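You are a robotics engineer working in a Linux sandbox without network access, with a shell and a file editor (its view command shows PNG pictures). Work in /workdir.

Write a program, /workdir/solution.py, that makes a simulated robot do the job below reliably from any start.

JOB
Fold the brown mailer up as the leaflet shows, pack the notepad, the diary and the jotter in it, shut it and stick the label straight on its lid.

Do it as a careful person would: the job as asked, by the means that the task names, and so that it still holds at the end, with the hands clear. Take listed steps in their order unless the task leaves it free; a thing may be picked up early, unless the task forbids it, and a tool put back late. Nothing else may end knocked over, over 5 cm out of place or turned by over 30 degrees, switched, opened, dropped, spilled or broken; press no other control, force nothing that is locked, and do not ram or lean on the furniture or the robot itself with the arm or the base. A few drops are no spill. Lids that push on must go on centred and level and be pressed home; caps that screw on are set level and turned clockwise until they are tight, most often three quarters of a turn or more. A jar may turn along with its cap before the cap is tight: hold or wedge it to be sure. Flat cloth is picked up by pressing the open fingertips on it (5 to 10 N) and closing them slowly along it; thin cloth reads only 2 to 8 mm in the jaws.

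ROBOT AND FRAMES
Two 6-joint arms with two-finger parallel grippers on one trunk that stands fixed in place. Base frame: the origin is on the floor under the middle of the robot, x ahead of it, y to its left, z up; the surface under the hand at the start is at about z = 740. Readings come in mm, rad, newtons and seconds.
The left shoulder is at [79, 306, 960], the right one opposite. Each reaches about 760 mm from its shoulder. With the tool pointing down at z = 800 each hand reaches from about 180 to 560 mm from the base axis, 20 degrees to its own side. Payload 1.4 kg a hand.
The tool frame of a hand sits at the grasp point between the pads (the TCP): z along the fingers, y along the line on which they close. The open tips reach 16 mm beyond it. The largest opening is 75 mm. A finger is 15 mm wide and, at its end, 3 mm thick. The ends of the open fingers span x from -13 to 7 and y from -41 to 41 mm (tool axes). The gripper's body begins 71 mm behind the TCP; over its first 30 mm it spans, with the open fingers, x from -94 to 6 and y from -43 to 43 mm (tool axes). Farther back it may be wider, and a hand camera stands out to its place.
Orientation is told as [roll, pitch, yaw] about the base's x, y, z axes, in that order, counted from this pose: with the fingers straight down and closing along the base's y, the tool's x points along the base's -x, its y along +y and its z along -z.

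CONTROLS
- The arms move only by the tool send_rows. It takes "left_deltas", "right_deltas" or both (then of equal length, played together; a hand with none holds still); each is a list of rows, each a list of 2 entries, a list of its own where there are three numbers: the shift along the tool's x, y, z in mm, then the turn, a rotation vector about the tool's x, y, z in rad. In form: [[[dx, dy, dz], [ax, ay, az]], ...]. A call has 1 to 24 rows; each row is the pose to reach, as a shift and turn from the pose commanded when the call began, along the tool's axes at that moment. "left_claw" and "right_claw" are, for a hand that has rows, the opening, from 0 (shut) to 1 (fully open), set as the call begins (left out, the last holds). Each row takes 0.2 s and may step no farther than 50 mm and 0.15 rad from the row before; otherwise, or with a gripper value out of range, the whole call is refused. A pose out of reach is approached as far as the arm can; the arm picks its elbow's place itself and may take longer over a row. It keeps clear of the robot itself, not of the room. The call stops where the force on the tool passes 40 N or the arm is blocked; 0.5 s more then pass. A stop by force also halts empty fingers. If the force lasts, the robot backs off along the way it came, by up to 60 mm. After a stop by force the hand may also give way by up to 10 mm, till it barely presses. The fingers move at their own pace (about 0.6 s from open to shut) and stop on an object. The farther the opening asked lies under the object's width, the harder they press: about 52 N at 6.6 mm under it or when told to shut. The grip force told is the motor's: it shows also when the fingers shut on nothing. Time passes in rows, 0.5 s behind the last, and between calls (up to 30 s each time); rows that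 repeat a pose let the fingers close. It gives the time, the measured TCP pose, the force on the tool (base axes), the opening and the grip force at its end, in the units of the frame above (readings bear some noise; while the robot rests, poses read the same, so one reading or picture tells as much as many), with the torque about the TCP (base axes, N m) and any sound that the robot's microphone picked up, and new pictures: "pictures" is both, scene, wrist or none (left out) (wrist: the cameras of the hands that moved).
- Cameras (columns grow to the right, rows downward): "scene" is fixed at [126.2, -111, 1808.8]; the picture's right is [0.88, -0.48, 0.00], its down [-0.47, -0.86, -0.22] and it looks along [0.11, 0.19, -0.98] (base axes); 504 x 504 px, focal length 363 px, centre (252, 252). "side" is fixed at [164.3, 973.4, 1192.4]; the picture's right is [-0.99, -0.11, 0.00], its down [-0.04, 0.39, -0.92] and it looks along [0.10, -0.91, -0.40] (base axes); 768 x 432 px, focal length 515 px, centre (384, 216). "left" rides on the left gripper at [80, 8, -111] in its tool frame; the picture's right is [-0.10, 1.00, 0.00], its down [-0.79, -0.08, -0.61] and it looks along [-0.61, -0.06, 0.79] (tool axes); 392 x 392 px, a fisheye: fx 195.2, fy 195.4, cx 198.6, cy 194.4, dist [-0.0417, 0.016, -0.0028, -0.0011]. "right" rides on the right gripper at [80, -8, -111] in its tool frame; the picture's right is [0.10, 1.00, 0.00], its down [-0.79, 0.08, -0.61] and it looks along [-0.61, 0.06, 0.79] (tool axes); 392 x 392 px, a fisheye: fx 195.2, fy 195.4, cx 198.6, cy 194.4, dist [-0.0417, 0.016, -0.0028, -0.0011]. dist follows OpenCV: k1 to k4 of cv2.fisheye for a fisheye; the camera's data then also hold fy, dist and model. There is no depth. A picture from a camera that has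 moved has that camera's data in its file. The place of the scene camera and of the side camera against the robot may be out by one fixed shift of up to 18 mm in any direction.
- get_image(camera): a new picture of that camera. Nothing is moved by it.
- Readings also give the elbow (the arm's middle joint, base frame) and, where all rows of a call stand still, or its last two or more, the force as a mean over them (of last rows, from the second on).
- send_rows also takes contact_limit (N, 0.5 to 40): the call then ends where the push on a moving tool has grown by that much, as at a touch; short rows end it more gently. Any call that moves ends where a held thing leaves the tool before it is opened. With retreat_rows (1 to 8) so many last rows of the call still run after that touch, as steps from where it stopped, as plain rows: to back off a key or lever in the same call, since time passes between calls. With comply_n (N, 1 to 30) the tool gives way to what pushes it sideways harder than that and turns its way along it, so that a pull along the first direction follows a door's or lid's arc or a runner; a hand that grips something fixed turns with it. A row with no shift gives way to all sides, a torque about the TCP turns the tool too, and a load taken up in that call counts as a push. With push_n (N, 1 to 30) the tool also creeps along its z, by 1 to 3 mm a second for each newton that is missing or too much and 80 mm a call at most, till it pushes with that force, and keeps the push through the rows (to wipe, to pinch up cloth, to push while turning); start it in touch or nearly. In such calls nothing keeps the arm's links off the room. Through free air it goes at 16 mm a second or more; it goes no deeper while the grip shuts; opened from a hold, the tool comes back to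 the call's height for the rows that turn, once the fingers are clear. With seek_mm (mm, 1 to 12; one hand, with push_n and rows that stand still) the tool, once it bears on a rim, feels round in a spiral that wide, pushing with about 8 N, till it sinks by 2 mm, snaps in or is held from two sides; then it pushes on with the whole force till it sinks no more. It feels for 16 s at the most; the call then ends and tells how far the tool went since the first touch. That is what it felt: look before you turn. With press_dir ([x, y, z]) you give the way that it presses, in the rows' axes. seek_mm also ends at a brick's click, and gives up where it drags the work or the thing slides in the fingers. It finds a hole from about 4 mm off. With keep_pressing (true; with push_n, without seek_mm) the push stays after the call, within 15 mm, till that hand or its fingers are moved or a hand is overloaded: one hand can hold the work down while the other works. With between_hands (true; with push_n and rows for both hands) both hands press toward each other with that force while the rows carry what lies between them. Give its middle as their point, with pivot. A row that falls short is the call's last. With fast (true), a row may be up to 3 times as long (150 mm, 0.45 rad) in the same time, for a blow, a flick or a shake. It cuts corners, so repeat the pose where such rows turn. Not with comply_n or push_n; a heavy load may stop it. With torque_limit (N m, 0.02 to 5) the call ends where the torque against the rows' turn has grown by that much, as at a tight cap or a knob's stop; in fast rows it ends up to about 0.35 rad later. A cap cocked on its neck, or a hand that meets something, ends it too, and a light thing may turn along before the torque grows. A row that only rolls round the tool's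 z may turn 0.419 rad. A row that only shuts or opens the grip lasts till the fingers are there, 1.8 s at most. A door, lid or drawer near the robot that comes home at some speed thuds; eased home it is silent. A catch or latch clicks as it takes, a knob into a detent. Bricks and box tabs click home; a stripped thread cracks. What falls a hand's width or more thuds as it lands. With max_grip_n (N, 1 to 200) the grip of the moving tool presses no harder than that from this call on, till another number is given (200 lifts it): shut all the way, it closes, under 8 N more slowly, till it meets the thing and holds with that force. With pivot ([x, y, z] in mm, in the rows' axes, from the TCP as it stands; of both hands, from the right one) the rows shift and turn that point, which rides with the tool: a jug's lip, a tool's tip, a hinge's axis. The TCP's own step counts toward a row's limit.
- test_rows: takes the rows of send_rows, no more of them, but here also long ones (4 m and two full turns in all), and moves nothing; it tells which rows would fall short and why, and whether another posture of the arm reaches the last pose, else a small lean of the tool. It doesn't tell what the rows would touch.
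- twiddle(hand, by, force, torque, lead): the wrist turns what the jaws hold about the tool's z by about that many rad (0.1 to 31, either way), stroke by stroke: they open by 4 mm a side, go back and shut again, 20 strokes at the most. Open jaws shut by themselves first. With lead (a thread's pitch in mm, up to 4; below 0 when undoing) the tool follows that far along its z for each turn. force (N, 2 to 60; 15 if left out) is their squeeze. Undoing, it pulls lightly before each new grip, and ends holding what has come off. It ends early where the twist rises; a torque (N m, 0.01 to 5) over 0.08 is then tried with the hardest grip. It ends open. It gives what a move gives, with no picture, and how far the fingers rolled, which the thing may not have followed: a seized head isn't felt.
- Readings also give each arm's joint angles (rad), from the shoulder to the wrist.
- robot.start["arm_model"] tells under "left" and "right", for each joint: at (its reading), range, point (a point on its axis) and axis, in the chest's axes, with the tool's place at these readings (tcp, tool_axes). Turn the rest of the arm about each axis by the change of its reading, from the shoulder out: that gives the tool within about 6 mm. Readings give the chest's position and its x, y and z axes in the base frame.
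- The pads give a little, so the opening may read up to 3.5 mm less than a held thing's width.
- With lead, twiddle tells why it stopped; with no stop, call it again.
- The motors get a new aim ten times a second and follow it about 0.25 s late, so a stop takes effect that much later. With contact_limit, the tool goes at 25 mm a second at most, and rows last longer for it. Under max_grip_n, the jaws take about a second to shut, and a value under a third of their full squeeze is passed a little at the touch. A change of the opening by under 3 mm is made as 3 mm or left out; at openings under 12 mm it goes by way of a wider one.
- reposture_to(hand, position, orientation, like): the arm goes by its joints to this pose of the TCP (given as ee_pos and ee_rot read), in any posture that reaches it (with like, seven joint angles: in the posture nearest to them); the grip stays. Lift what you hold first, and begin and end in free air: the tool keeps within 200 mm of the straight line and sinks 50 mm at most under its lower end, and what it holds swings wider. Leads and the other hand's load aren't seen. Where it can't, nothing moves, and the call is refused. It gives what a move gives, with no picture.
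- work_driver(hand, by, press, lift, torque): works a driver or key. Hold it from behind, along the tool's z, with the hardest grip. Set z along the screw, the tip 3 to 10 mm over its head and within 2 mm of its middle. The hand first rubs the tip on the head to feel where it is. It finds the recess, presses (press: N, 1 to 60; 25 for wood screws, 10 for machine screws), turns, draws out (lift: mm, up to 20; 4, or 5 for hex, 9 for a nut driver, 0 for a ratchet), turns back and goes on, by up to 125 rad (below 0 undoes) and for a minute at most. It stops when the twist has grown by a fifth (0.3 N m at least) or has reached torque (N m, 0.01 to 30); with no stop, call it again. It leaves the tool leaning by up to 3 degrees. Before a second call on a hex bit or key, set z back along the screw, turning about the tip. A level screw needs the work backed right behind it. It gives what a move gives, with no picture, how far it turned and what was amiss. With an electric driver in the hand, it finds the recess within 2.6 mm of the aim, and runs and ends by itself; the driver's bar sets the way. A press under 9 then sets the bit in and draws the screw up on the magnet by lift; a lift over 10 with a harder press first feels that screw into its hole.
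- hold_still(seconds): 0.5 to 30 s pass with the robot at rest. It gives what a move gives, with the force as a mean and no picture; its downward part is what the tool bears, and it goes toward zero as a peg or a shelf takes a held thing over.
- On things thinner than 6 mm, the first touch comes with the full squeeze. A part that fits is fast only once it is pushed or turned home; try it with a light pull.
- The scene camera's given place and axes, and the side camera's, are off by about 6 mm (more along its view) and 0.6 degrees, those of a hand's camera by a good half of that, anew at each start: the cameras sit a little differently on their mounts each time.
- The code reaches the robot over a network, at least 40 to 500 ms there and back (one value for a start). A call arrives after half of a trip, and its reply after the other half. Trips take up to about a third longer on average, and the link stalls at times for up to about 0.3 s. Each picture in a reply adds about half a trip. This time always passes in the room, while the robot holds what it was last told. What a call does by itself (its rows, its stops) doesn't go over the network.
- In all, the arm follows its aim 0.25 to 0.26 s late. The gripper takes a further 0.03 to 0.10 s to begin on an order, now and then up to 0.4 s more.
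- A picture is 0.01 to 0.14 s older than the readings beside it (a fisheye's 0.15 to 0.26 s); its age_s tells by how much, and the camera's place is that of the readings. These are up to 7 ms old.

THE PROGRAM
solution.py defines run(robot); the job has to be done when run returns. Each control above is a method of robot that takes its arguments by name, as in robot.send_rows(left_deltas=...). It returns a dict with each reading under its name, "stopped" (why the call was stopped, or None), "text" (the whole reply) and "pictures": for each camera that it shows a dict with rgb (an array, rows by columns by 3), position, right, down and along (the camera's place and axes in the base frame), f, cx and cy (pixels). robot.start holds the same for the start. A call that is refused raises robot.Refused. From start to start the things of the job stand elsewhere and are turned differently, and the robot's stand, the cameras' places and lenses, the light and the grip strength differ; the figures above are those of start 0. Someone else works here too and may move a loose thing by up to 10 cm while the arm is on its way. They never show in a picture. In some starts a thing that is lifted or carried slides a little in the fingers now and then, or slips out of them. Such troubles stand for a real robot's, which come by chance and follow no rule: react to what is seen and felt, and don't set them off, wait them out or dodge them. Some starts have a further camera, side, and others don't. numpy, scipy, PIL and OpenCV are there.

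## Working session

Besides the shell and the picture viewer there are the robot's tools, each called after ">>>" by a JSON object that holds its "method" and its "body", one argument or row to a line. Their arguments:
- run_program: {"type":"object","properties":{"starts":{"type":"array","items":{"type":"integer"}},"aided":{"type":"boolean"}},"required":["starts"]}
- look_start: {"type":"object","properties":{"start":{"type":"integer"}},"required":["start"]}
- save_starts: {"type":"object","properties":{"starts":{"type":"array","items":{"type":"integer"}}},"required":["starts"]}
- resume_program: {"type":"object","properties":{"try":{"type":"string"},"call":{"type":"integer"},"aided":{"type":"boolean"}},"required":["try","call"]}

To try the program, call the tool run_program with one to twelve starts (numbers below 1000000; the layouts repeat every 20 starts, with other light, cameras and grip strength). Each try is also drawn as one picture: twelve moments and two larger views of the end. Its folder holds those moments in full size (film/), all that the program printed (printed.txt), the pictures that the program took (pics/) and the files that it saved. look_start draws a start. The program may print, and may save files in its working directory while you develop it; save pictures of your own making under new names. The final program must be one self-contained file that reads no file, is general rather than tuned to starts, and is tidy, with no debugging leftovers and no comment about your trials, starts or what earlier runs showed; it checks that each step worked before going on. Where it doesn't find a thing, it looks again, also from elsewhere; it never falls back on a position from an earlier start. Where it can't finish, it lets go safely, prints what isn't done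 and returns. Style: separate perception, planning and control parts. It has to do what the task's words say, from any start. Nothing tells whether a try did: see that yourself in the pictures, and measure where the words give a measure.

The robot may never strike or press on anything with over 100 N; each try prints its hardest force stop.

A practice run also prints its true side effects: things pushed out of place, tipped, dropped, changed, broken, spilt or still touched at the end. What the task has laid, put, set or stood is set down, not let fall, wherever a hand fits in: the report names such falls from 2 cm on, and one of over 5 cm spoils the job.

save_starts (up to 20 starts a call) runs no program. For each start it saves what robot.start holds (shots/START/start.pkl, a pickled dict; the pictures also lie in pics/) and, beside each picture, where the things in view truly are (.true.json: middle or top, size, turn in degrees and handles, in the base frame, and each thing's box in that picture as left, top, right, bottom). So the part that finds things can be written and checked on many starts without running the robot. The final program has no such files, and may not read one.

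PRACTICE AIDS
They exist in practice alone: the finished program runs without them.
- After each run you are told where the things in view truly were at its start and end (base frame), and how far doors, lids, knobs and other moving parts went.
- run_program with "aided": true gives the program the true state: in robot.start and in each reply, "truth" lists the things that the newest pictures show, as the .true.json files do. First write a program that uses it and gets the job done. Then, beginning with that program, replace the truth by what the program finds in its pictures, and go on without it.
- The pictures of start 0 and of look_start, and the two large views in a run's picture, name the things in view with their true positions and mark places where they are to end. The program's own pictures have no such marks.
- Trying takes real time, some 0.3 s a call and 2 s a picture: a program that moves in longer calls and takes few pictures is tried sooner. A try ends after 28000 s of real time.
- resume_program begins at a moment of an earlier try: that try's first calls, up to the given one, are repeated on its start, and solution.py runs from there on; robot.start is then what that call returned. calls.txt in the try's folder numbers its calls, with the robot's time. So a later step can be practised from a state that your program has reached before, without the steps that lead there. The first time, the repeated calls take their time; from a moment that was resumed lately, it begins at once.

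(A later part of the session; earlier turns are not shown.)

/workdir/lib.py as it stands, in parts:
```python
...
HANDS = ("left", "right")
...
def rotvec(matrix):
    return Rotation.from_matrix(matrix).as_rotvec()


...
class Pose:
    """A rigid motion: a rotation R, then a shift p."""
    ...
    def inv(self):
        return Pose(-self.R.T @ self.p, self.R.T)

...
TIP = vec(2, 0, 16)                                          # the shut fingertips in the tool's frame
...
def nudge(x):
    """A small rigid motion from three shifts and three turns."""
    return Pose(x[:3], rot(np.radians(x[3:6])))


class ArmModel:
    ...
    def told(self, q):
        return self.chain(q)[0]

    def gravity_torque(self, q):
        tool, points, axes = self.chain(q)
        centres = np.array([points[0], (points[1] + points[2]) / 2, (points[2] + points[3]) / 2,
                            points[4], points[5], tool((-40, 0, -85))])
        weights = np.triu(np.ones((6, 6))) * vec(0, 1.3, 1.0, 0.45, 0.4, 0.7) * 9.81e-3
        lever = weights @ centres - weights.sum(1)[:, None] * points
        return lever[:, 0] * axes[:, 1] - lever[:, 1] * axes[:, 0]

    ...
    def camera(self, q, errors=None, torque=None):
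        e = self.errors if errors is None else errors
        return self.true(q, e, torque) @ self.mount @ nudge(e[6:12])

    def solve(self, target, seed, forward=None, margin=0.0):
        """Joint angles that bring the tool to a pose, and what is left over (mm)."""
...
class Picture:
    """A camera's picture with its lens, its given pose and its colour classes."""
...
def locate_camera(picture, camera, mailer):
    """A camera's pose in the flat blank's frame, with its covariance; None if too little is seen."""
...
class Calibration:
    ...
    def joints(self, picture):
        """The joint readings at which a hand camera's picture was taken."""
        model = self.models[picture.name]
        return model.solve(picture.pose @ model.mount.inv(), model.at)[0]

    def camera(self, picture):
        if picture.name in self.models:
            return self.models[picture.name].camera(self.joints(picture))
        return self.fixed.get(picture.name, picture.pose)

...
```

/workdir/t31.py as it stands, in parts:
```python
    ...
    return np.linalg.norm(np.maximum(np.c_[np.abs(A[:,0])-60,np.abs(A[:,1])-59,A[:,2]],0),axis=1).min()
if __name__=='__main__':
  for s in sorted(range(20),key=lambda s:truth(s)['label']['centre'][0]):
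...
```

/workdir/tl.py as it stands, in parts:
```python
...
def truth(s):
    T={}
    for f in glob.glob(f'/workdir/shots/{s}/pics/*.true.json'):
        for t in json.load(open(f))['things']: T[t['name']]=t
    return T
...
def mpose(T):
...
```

>>> {"method": "run_program", "body": {
  "starts": [15,4,11],
  "aided": true
}}

```text
start 15: the program ran to its end; ended at 287 s after 210 calls; force stops 0; side effects: none; picture: runs/102_start15/film.png
truly, at the start (base frame, mm): brown mailer middle [322.0, -11.0, 741.0], turned -82.0 degrees; notepad middle [342.0, 322.0, 748.0], turned -13.0 degrees; brown mailer inside top [326.0, -10.0, 743.0], turned -82.0 degrees; diary middle [472.0, 390.0, 748.0], turned 6.0 degrees; jotter middle [472.0, 270.0, 748.0], turned -127.0 degrees; label middle [506.0, -268.0, 815.0], turned -88.0 degrees; brown mailer front wall middle [235.0, -23.0, 741.0], turned to 0.0 degrees (shut 90.0, open 0.0); brown mailer left inner wall middle [295.0, 189.0, 741.0], turned to 0.0 degrees (shut 90.0, open 0.0); brown mailer right front ear middle [254.0, -153.0, 741.0], turned to -0.0 degrees (shut 90.0, open 0.0); brown mailer right outer wall middle [341.0, -147.0, 741.0], turned to 0.0 degrees (shut 90.0, open 0.0); brown mailer left wall top middle [299.0, 157.0, 741.0], turned to 0.0 degrees (shut 90.0, open 0.0); brown mailer left back ear middle [390.0, 131.0, 741.0], turned to 0.0 degrees (shut 90.0, open 0.0); brown mailer left front ear middle [219.0, 107.0, 741.0], turned to -0.0 degrees (shut 90.0, open 0.0); brown mailer back wall middle [410.0, 1.0, 741.0], turned to -0.0 degrees (shut 90.0, open 0.0); brown mailer left outer wall middle [304.0, 125.0, 741.0], turned to 0.0 degrees (shut 90.0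, open 0.0); brown mailer right wall top middle [345.0, -179.0, 741.0], turned to 0.0 degrees (shut 90.0, open 0.0)
truly, at the end (base frame, mm): brown mailer middle [322.0, -11.0, 741.0], turned -82.0 degrees; notepad middle [342.0, 322.0, 748.0], turned -13.0 degrees; brown mailer inside top [326.0, -10.0, 743.0], turned -82.0 degrees; diary middle [472.0, 390.0, 748.0], turned 6.0 degrees; jotter middle [472.0, 270.0, 748.0], turned -127.0 degrees; label middle [506.0, -268.0, 815.0], turned -88.0 degrees; brown mailer left back ear middle [390.0, 131.0, 741.0], turned to 0.0 degrees (shut 90.0, open 0.0); brown mailer left inner wall middle [295.0, 189.0, 741.0], turned to 0.0 degrees (shut 90.0, open 0.0); brown mailer left wall top middle [299.0, 157.0, 741.0], turned to 0.0 degrees (shut 90.0, open 0.0); brown mailer left outer wall middle [304.0, 125.0, 741.0], turned to 0.0 degrees (shut 90.0, open 0.0); brown mailer right outer wall middle [341.0, -147.0, 741.0], turned to 0.0 degrees (shut 90.0, open 0.0); brown mailer right wall top middle [345.0, -179.0, 741.0], turned to 0.0 degrees (shut 90.0, open 0.0); brown mailer right front ear middle [254.0, -153.0, 741.0], turned to -0.0 degrees (shut 90.0, open 0.0); brown mailer left lid wing middle [480.0, 130.0, 741.0], turned to 0.0 degrees (shut 90.0, open 0.0); brown mailer right inner wall middle [350.0, -211.0, 741.0], turned to 0.0 degrees (shut 90.0, open 0.0); brown mailer right back ear middle [426.0, -129.0, 741.0], turned to 0.0 degrees (shut 90.0, open 0.0)
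truly, parts that move: brown mailer front wall turns from 90 (shut) to 0 (open) degrees: 0 at the start, 0 to 0 on the way, 0 at the end; brown mailer left inner wall turns from 90 (shut) to 0 (open) degrees: 0 at the start, 0 to 0 on the way, 0 at the end; brown mailer right front ear turns from 90 (shut) to 0 (open) degrees: -0 at the start, -0 to -0 on the way, -0 at the end; brown mailer right outer wall turns from 90 (shut) to 0 (open) degrees: 0 at the start, 0 to 0 on the way, 0 at the end; brown mailer left wall top turns from 90 (shut) to 0 (open) degrees: 0 at the start, 0 to 0 on the way, 0 at the end; brown mailer left back ear turns from 90 (shut) to 0 (open) degrees: 0 at the start, 0 to 0 on the way, 0 at the end; brown mailer left front ear turns from 90 (shut) to 0 (open) degrees: -0 at the start, -0 to -0 on the way, -0 at the end; brown mailer back wall turns from 90 (shut) to 0 (open) degrees: -0 at the start, -0 to -0 on the way, -0 at the end

start 4: the program ran to its end; ended at 252 s after 207 calls; force stops 0; side effects: none; picture: runs/102_start4/film.png
truly, at the start (base frame, mm): brown mailer middle [401.0, 107.0, 741.0], turned -95.0 degrees; notepad middle [380.0, 444.0, 748.0], turned 79.0 degrees; brown mailer inside top [405.0, 107.0, 743.0], turned -95.0 degrees; diary middle [557.0, 352.0, 748.0], turned 38.0 degrees; jotter middle [635.0, 451.0, 748.0], turned 5.0 degrees; label middle [559.0, -234.0, 815.0], turned -109.0 degrees; brown mailer right front ear middle [304.0, -16.0, 741.0], turned to -0.0 degrees (shut 90.0, open 0.0); brown mailer front wall middle [314.0, 115.0, 741.0], turned to 0.0 degrees (shut 90.0, open 0.0); brown mailer right outer wall middle [390.0, -30.0, 741.0], turned to 0.0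 degrees (shut 90.0, open 0.0); brown mailer right wall top middle [387.0, -62.0, 741.0], turned to 0.0 degrees (shut 90.0, open 0.0); brown mailer right inner wall middle [384.0, -94.0, 741.0], turned to 0.0 degrees (shut 90.0, open 0.0); brown mailer right back ear middle [477.0, -31.0, 741.0], turned to 0.0 degrees (shut 90.0, open 0.0); brown mailer back wall middle [489.0, 100.0, 741.0], turned to -0.0 degrees (shut 90.0, open 0.0); brown mailer left front ear middle [326.0, 245.0, 741.0], turned to -0.0 degrees (shut 90.0, open 0.0); brown mailer left outer wall middle [413.0, 244.0, 741.0], turned to 0.0 degrees (shut 90.0, open 0.0); brown mailer right lid wing middle [566.0, -26.0, 741.0], turned to 0.0 degrees (shut 90.0, open 0.0)
truly, at the end (base frame, mm): brown mailer middle [401.0, 107.0, 741.0], turned -95.0 degrees; notepad middle [380.0, 444.0, 748.0], turned 79.0 degrees; brown mailer inside top [405.0, 107.0, 743.0], turned -95.0 degrees; diary middle [557.0, 352.0, 748.0], turned 38.0 degrees; jotter middle [635.0, 451.0, 748.0], turned 5.0 degrees; label middle [559.0, -234.0, 815.0], turned -109.0 degrees; brown mailer left back ear middle [499.0, 230.0, 741.0], turned to 0.0 degrees (shut 90.0, open 0.0); brown mailer left lid wing middle [586.0, 210.0, 741.0], turned to 0.0 degrees (shut 90.0, open 0.0); brown mailer left wall top middle [416.0, 276.0, 741.0], turned to 0.0 degrees (shut 90.0, open 0.0); brown mailer left outer wall middle [413.0, 244.0, 741.0], turned to 0.0 degrees (shut 90.0, open 0.0); brown mailer left inner wall middle [418.0, 308.0, 741.0], turned to 0.0 degrees (shut 90.0, open 0.0); brown mailer back wall middle [489.0, 100.0, 741.0], turned to -0.0 degrees (shut 90.0, open 0.0); brown mailer right back ear middle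 [477.0, -31.0, 741.0], turned to 0.0 degrees (shut 90.0, open 0.0); brown mailer lid middle [575.0, 92.0, 741.0], turned to -0.0 degrees (shut 90.0, open 0.0); brown mailer right lid wing middle [566.0, -26.0, 741.0], turned to 0.0 degrees (shut 90.0, open 0.0); brown mailer left front ear middle [326.0, 245.0, 741.0], turned to -0.0 degrees (shut 90.0, open 0.0)
truly, parts that move: brown mailer right front ear turns from 90 (shut) to 0 (open) degrees: -0 at the start, -0 to -0 on the way, -0 at the end; brown mailer front wall turns from 90 (shut) to 0 (open) degrees: 0 at the start, 0 to 0 on the way, 0 at the end; brown mailer right outer wall turns from 90 (shut) to 0 (open) degrees: 0 at the start, 0 to 0 on the way, 0 at the end; brown mailer right wall top turns from 90 (shut) to 0 (open) degrees: 0 at the start, 0 to 0 on the way, 0 at the end; brown mailer right inner wall turns from 90 (shut) to 0 (open) degrees: 0 at the start, 0 to 0 on the way, 0 at the end; brown mailer right back ear turns from 90 (shut) to 0 (open) degrees: 0 at the start, 0 to 0 on the way, 0 at the end; brown mailer back wall turns from 90 (shut) to 0 (open) degrees: -0 at the start, -0 to -0 on the way, -0 at the end; brown mailer left front ear turns from 90 (shut) to 0 (open) degrees: -0 at the start, -0 to -0 on the way, -0 at the end

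start 11: the program ran to its end; ended at 286 s after 210 calls; force stops 0; side effects: none; picture: runs/102_start11/film.png
truly, at the start (base frame, mm): brown mailer middle [311.0, -78.0, 741.0], turned -88.0 degrees; notepad middle [530.0, 156.0, 748.0], turned -173.0 degrees; brown mailer inside top [315.0, -78.0, 743.0], turned -88.0 degrees; diary middle [258.0, 266.0, 748.0], turned 30.0 degrees; jotter middle [434.0, 324.0, 748.0], turned -120.0 degrees; label middle [398.0, -483.0, 815.0], turned -56.0 degrees; brown mailer left inner wall middle [303.0, 124.0, 741.0], turned to 0.0 degrees (shut 90.0, open 0.0); brown mailer left wall top middle [304.0, 92.0, 741.0], turned to 0.0 degrees (shut 90.0, open 0.0); brown mailer left outer wall middle [305.0, 60.0, 741.0], turned to 0.0 degrees (shut 90.0, open 0.0); brown mailer right outer wall middle [316.0, -215.0, 741.0], turned to 0.0 degrees (shut 90.0, open 0.0); brown mailer right back ear middle [403.0, -205.0, 741.0], turned to 0.0 degrees (shut 90.0, open 0.0); brown mailer right wall top middle [318.0, -247.0, 741.0], turned to 0.0 degrees (shut 90.0, open 0.0); brown mailer left back ear middle [392.0, 57.0, 741.0], turned to 0.0 degrees (shut 90.0, open 0.0); brown mailer back wall middle [399.0, -74.0, 741.0], turned to -0.0 degrees (shut 90.0, open 0.0); brown mailer right inner wall middle [319.0, -279.0, 741.0], turned to 0.0 degrees (shut 90.0, open 0.0); brown mailer left front ear middle [219.0, 50.0, 741.0], turned to -0.0 degrees (shut 90.0, open 0.0)
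truly, at the end (base frame, mm): brown mailer middle [311.0, -78.0, 741.0], turned -88.0 degrees; notepad middle [587.0, 154.0, 748.0], turned -172.0 degrees; brown mailer inside top [315.0, -78.0, 743.0], turned -88.0 degrees; diary middle [258.0, 266.0, 748.0], turned 30.0 degrees; jotter middle [424.0, 330.0, 748.0], turned -128.0 degrees; label middle [398.0, -483.0, 815.0], turned -56.0 degrees; brown mailer left inner wall middle [303.0, 124.0, 741.0], turned to 0.0 degrees (shut 90.0, open 0.0); brown mailer left wall top middle [304.0, 92.0, 741.0], turned to 0.0 degrees (shut 90.0, open 0.0); brown mailer right lid wing middle [491.0, -189.0, 741.0], turned to 0.0 degrees (shut 90.0, open 0.0); brown mailer left outer wall middle [305.0, 60.0, 741.0], turned to 0.0 degrees (shut 90.0, open 0.0); brown mailer left back ear middle [392.0, 57.0, 741.0], turned to 0.0 degrees (shut 90.0, open 0.0); brown mailer lid middle [485.0, -71.0, 741.0], turned to -0.0 degrees (shut 90.0, open 0.0); brown mailer right back ear middle [403.0, -205.0, 741.0], turned to 0.0 degrees (shut 90.0, open 0.0); brown mailer tuck flap middle [568.0, -68.0, 741.0], turned to -0.0 degrees (shut 90.0, open 0.0); brown mailer left front ear middle [219.0, 50.0, 741.0], turned to -0.0 degrees (shut 90.0, open 0.0); brown mailer back wall middle [399.0, -74.0, 741.0], turned to -0.0 degrees (shut 90.0, open 0.0)
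truly, parts that move: brown mailer left inner wall turns from 90 (shut) to 0 (open) degrees: 0 at the start, 0 to 0 on the way, 0 at the end; brown mailer left wall top turns from 90 (shut) to 0 (open) degrees: 0 at the start, 0 to 0 on the way, 0 at the end; brown mailer left outer wall turns from 90 (shut) to 0 (open) degrees: 0 at the start, 0 to 0 on the way, 0 at the end; brown mailer right outer wall turns from 90 (shut) to 0 (open) degrees: 0 at the start, 0 to 0 on the way, 0 at the end; brown mailer right back ear turns from 90 (shut) to 0 (open) degrees: 0 at the start, 0 to 0 on the way, 0 at the end; brown mailer right wall top turns from 90 (shut) to 0 (open) degrees: 0 at the start, 0 to 0 on the way, 0 at the end; brown mailer left back ear turns from 90 (shut) to 0 (open) degrees: 0 at the start, 0 to 0 on the way, 0 at the end; brown mailer back wall turns from 90 (shut) to 0 (open) degrees: -0 at the start, -0 to -0 on the way, -0 at the end
```

```bash
cd /workdir; ls runs | tail -3; for r in 102 103 104; do ./lg $r | cut -c1-200 | head -8; done
```

```text
102_start11
102_start15
102_start4
CK survey 30
CK survey 30
CK survey 30
the right hand cannot reach [505. -31. 874.]cat: '/workdir/runs/103*/log.txt': No such file or directory
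cat: '/workdir/runs/104*/log.txt': No such file or directory
```

```bash
cd /workdir; cat > t35.py <<'E'
from tl import *
from lib import *
import sys
for s in map(int,sys.argv[1:]):
    D=pickle.load(open(f'runs/102_start{s}/data.pkl','rb')); n,job=pickle.load(open(f'runs/102_start{s}/ck_survey.pkl','rb')); M=mpose(truth(s)); rows=[]
    print(s,'mailer err',job.calibration.mailer.p-M.p,job.calibration.mailer.yaw-M.yaw)
    for d in D:
        p=Picture(d['h'],d['pic']); q=job.calibration.joints(p); cam=job.calibration.camera(p)
        f=locate_camera(p,cam,M)
        if f: rows.append(dict(h=d['h'],q=q,cam=M@f[0],cov=f[1],slack=d['slack'],lag=d['cmd']-q,pred=cam))
    pickle.dump((rows,{h:job.rig[h].model for h in HANDS}),open(f'cal{s}.pkl','wb')); print(len(rows))
E
(python3 t35.py 15 & python3 t35.py 4 11; wait)
cat > t36.py <<'E'
from lib import *
import pickle,sys
np.set_printoptions(precision=2,suppress=True,linewidth=220)
def feats(m,r,mode):
    q=r['q']; t=m.gravity_torque(q); F=[np.ones(6)]; S=[3.]
    if 'g' in mode: F.append(t); S.append(1.)
    if 'b' in mode: F.append(np.tanh(t/.03)); S.append(1.)
    if 'd' in mode: F.append(np.sign(r['lag'])); S.append(.5)
    if 's' in mode: F.append(q-m.at); S.append(1.)
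    if 'h' in mode: F+= [np.sin(q),np.cos(q)]; S+=[1.,1.]
    if 'H' in mode: F+= [np.sin(2*q),np.cos(2*q)]; S+=[.5,.5]
    return np.array(F),np.array(S)
def fit(m,rows,mode):
    FS=[feats(m,r,mode) for r in rows]; S=FS[0][1]; k=len(S); W=[np.linalg.inv(np.linalg.cholesky(r['cov']+np.diag([.1]*3+[.003]*3))) for r in rows]
    def cams(x):
        base=Pose(m.points[0])@nudge(x[6:12])@Pose(-m.points[0]); mount=m.mount@nudge(x[:6]); c=x[12:].reshape(k,6)
        return [base@m.told(r['q']+np.radians((c*F).sum(0)))@mount for r,(F,_) in zip(rows,FS)],mount
    sig=np.r_[[3]*3,[.4]*3,[5]*3,[1.5]*3,np.repeat(S,6)]
    def res(x):
        C,_=cams(x); return np.r_[np.concatenate([w@np.r_[c.p-r['cam'].p,np.degrees(rotvec(c.R@r['cam'].R.T))] for c,r,w in zip(C,rows,W)]),x/sig]
    x=np.zeros(len(sig))
    for it in range(3):
        r0=res(x); J=np.column_stack([(res(x+1e-4*e)-r0)*1e4 for e in np.eye(len(x))]); st=np.zeros(len(x))
        for j in range(6):
            e=r0+J@st; w=np.r_[np.repeat(1/(1+(e[:6*len(rows)].reshape(-1,6)**2).sum(1)/(20 if it+j else 1e4)),6),np.ones(len(x))]
            st=-np.linalg.solve(J.T@(J*w[:,None]),J.T@(w*r0))
        x+=st
    C,mount=cams(x); tip=mount.inv()(TIP); E=np.array([c(tip)-r['cam'](tip) for c,r in zip(C,rows)])
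    return x,E,np.sum(np.log1p((res(x)[:6*len(rows)].reshape(-1,6)**2).sum(1)/20))*20
if __name__=='__main__':
  for s in map(int,sys.argv[2:]):
    R,models=pickle.load(open(f'cal{s}.pkl','rb'))
    for h in HANDS:
        rows=[r for r in R if r['h']==h]; m=models[h]; tip=m.mount.inv()(TIP)
        e=np.linalg.norm([r['pred'](tip)-r['cam'](tip) for r in rows],axis=1); print(s,h,len(rows),'survey model: med/90/max',np.percentile(e,(50,90,100)))
        for mode in sys.argv[1].split(','):
            x,E,c=fit(m,rows,mode); e=np.linalg.norm(E,axis=1); print('   ',mode,round(c),np.percentile(e,(50,90,100)), '' if ',' in sys.argv[1] else '\n'+str(x.reshape(-1,6)))
E
(python3 t36.py g,gb,gd,gs,gh,gbd,gbdh,gbdhH 15 > o1 & python3 t36.py g,gb,gd,gs,gh,gbd,gbdh,gbdhH 4 > o2; wait); cat o1 o2
```

```text
15 mailer err [7.54224654 1.19634912 0.        ] 0.11879376004180209
119
4 mailer err [-2.42907779 -1.67542199  0.        ] -0.1381511404229414
118
11 mailer err [-0.44215508  5.45613616  0.        ] 0.4145639175682523
119
15 left 59 survey model: med/90/max [ 7.96  9.14 10.01]
    g 385 [1.3  1.89 3.72] 
    gb 357 [1.33 1.93 3.73] 
    gd 220 [0.93 1.9  3.38] 
    gs 347 [1.23 1.82 3.63] 
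    gh 338 [1.18 1.84 3.69] 
    gbd 192 [0.96 1.88 3.36] 
    gbdh 183 [0.99 1.75 3.22] 
    gbdhH 174 [0.95 1.69 3.23] 
15 right 60 survey model: med/90/max [ 8.89 11.29 13.92]
    g 423 [ 1.3   2.43 16.94] 
    gb 401 [ 1.34  2.16 17.  ] 
    gd 272 [ 1.05  2.04 17.54] 
    gs 358 [ 1.3   2.22 16.51] 
    gh 353 [ 1.26  2.15 16.7 ] 
    gbd 255 [ 1.06  1.94 17.59] 
    gbdh 236 [ 0.93  1.61 17.08] 
    gbdhH 234 [ 0.93  1.64 16.98] 
4 left 59 survey model: med/90/max [ 2.98  4.31 10.85]
    g 397 [ 0.89  2.13 12.25] 
    gb 372 [ 0.99  2.11 12.25] 
    gd 238 [ 0.69  2.09 13.73] 
    gs 338 [ 0.93  1.9  12.33] 
    gh 320 [ 0.97  1.86 12.56] 
    gbd 217 [ 0.74  1.95 13.73] 
    gbdh 192 [ 0.67  1.75 13.98] 
    gbdhH 189 [ 0.67  1.73 14.01] 
4 right 59 survey model: med/90/max [2.25 3.78 5.6 ]
    g 333 [1.18 1.79 3.2 ] 
    gb 318 [1.17 1.94 3.08] 
    gd 142 [0.8  1.3  2.09] 
    gs 271 [1.02 1.59 3.33] 
    gh 266 [1.02 1.59 3.43] 
    gbd 138 [0.82 1.33 2.06] 
    gbdh 125 [0.69 1.23 2.02] 
    gbdhH 122 [0.68 1.25 1.93] 
```

```bash
cd /workdir; ls; wc -l src/*.py harness.py
```

```text
__pycache__
build.py
cal11.pkl
cal15.pkl
cal4.pkl
clr.py
col.py
dev.py
geo0.py
harness.py
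ik.py
lg
lib.py
mont.py
o1
o2
pics
runs
shots
solution.py
src
start0
t1.py
t10.py
t11.py
t12.py
t13.py
t14.py
t15.py
t16.py
t17.py
t18.py
t19.py
t2.py
t20.py
t21.py
t22.py
t23.py
t24.py
t25.py
t26.py
t27.py
t28.py
t29.py
t3.py
t30.py
t31.py
t32.py
t33.py
t34.py
t35.py
t36.py
t4.py
t5.py
t6.py
t7.py
t8.py
t9.py
tl.py
v
  169 src/a_geometry.py
  122 src/b_arm.py
  179 src/c_vision.py
   96 src/d_scene.py
  154 src/e_control.py
  499 src/g_job.py
  103 harness.py
 1322 total
```

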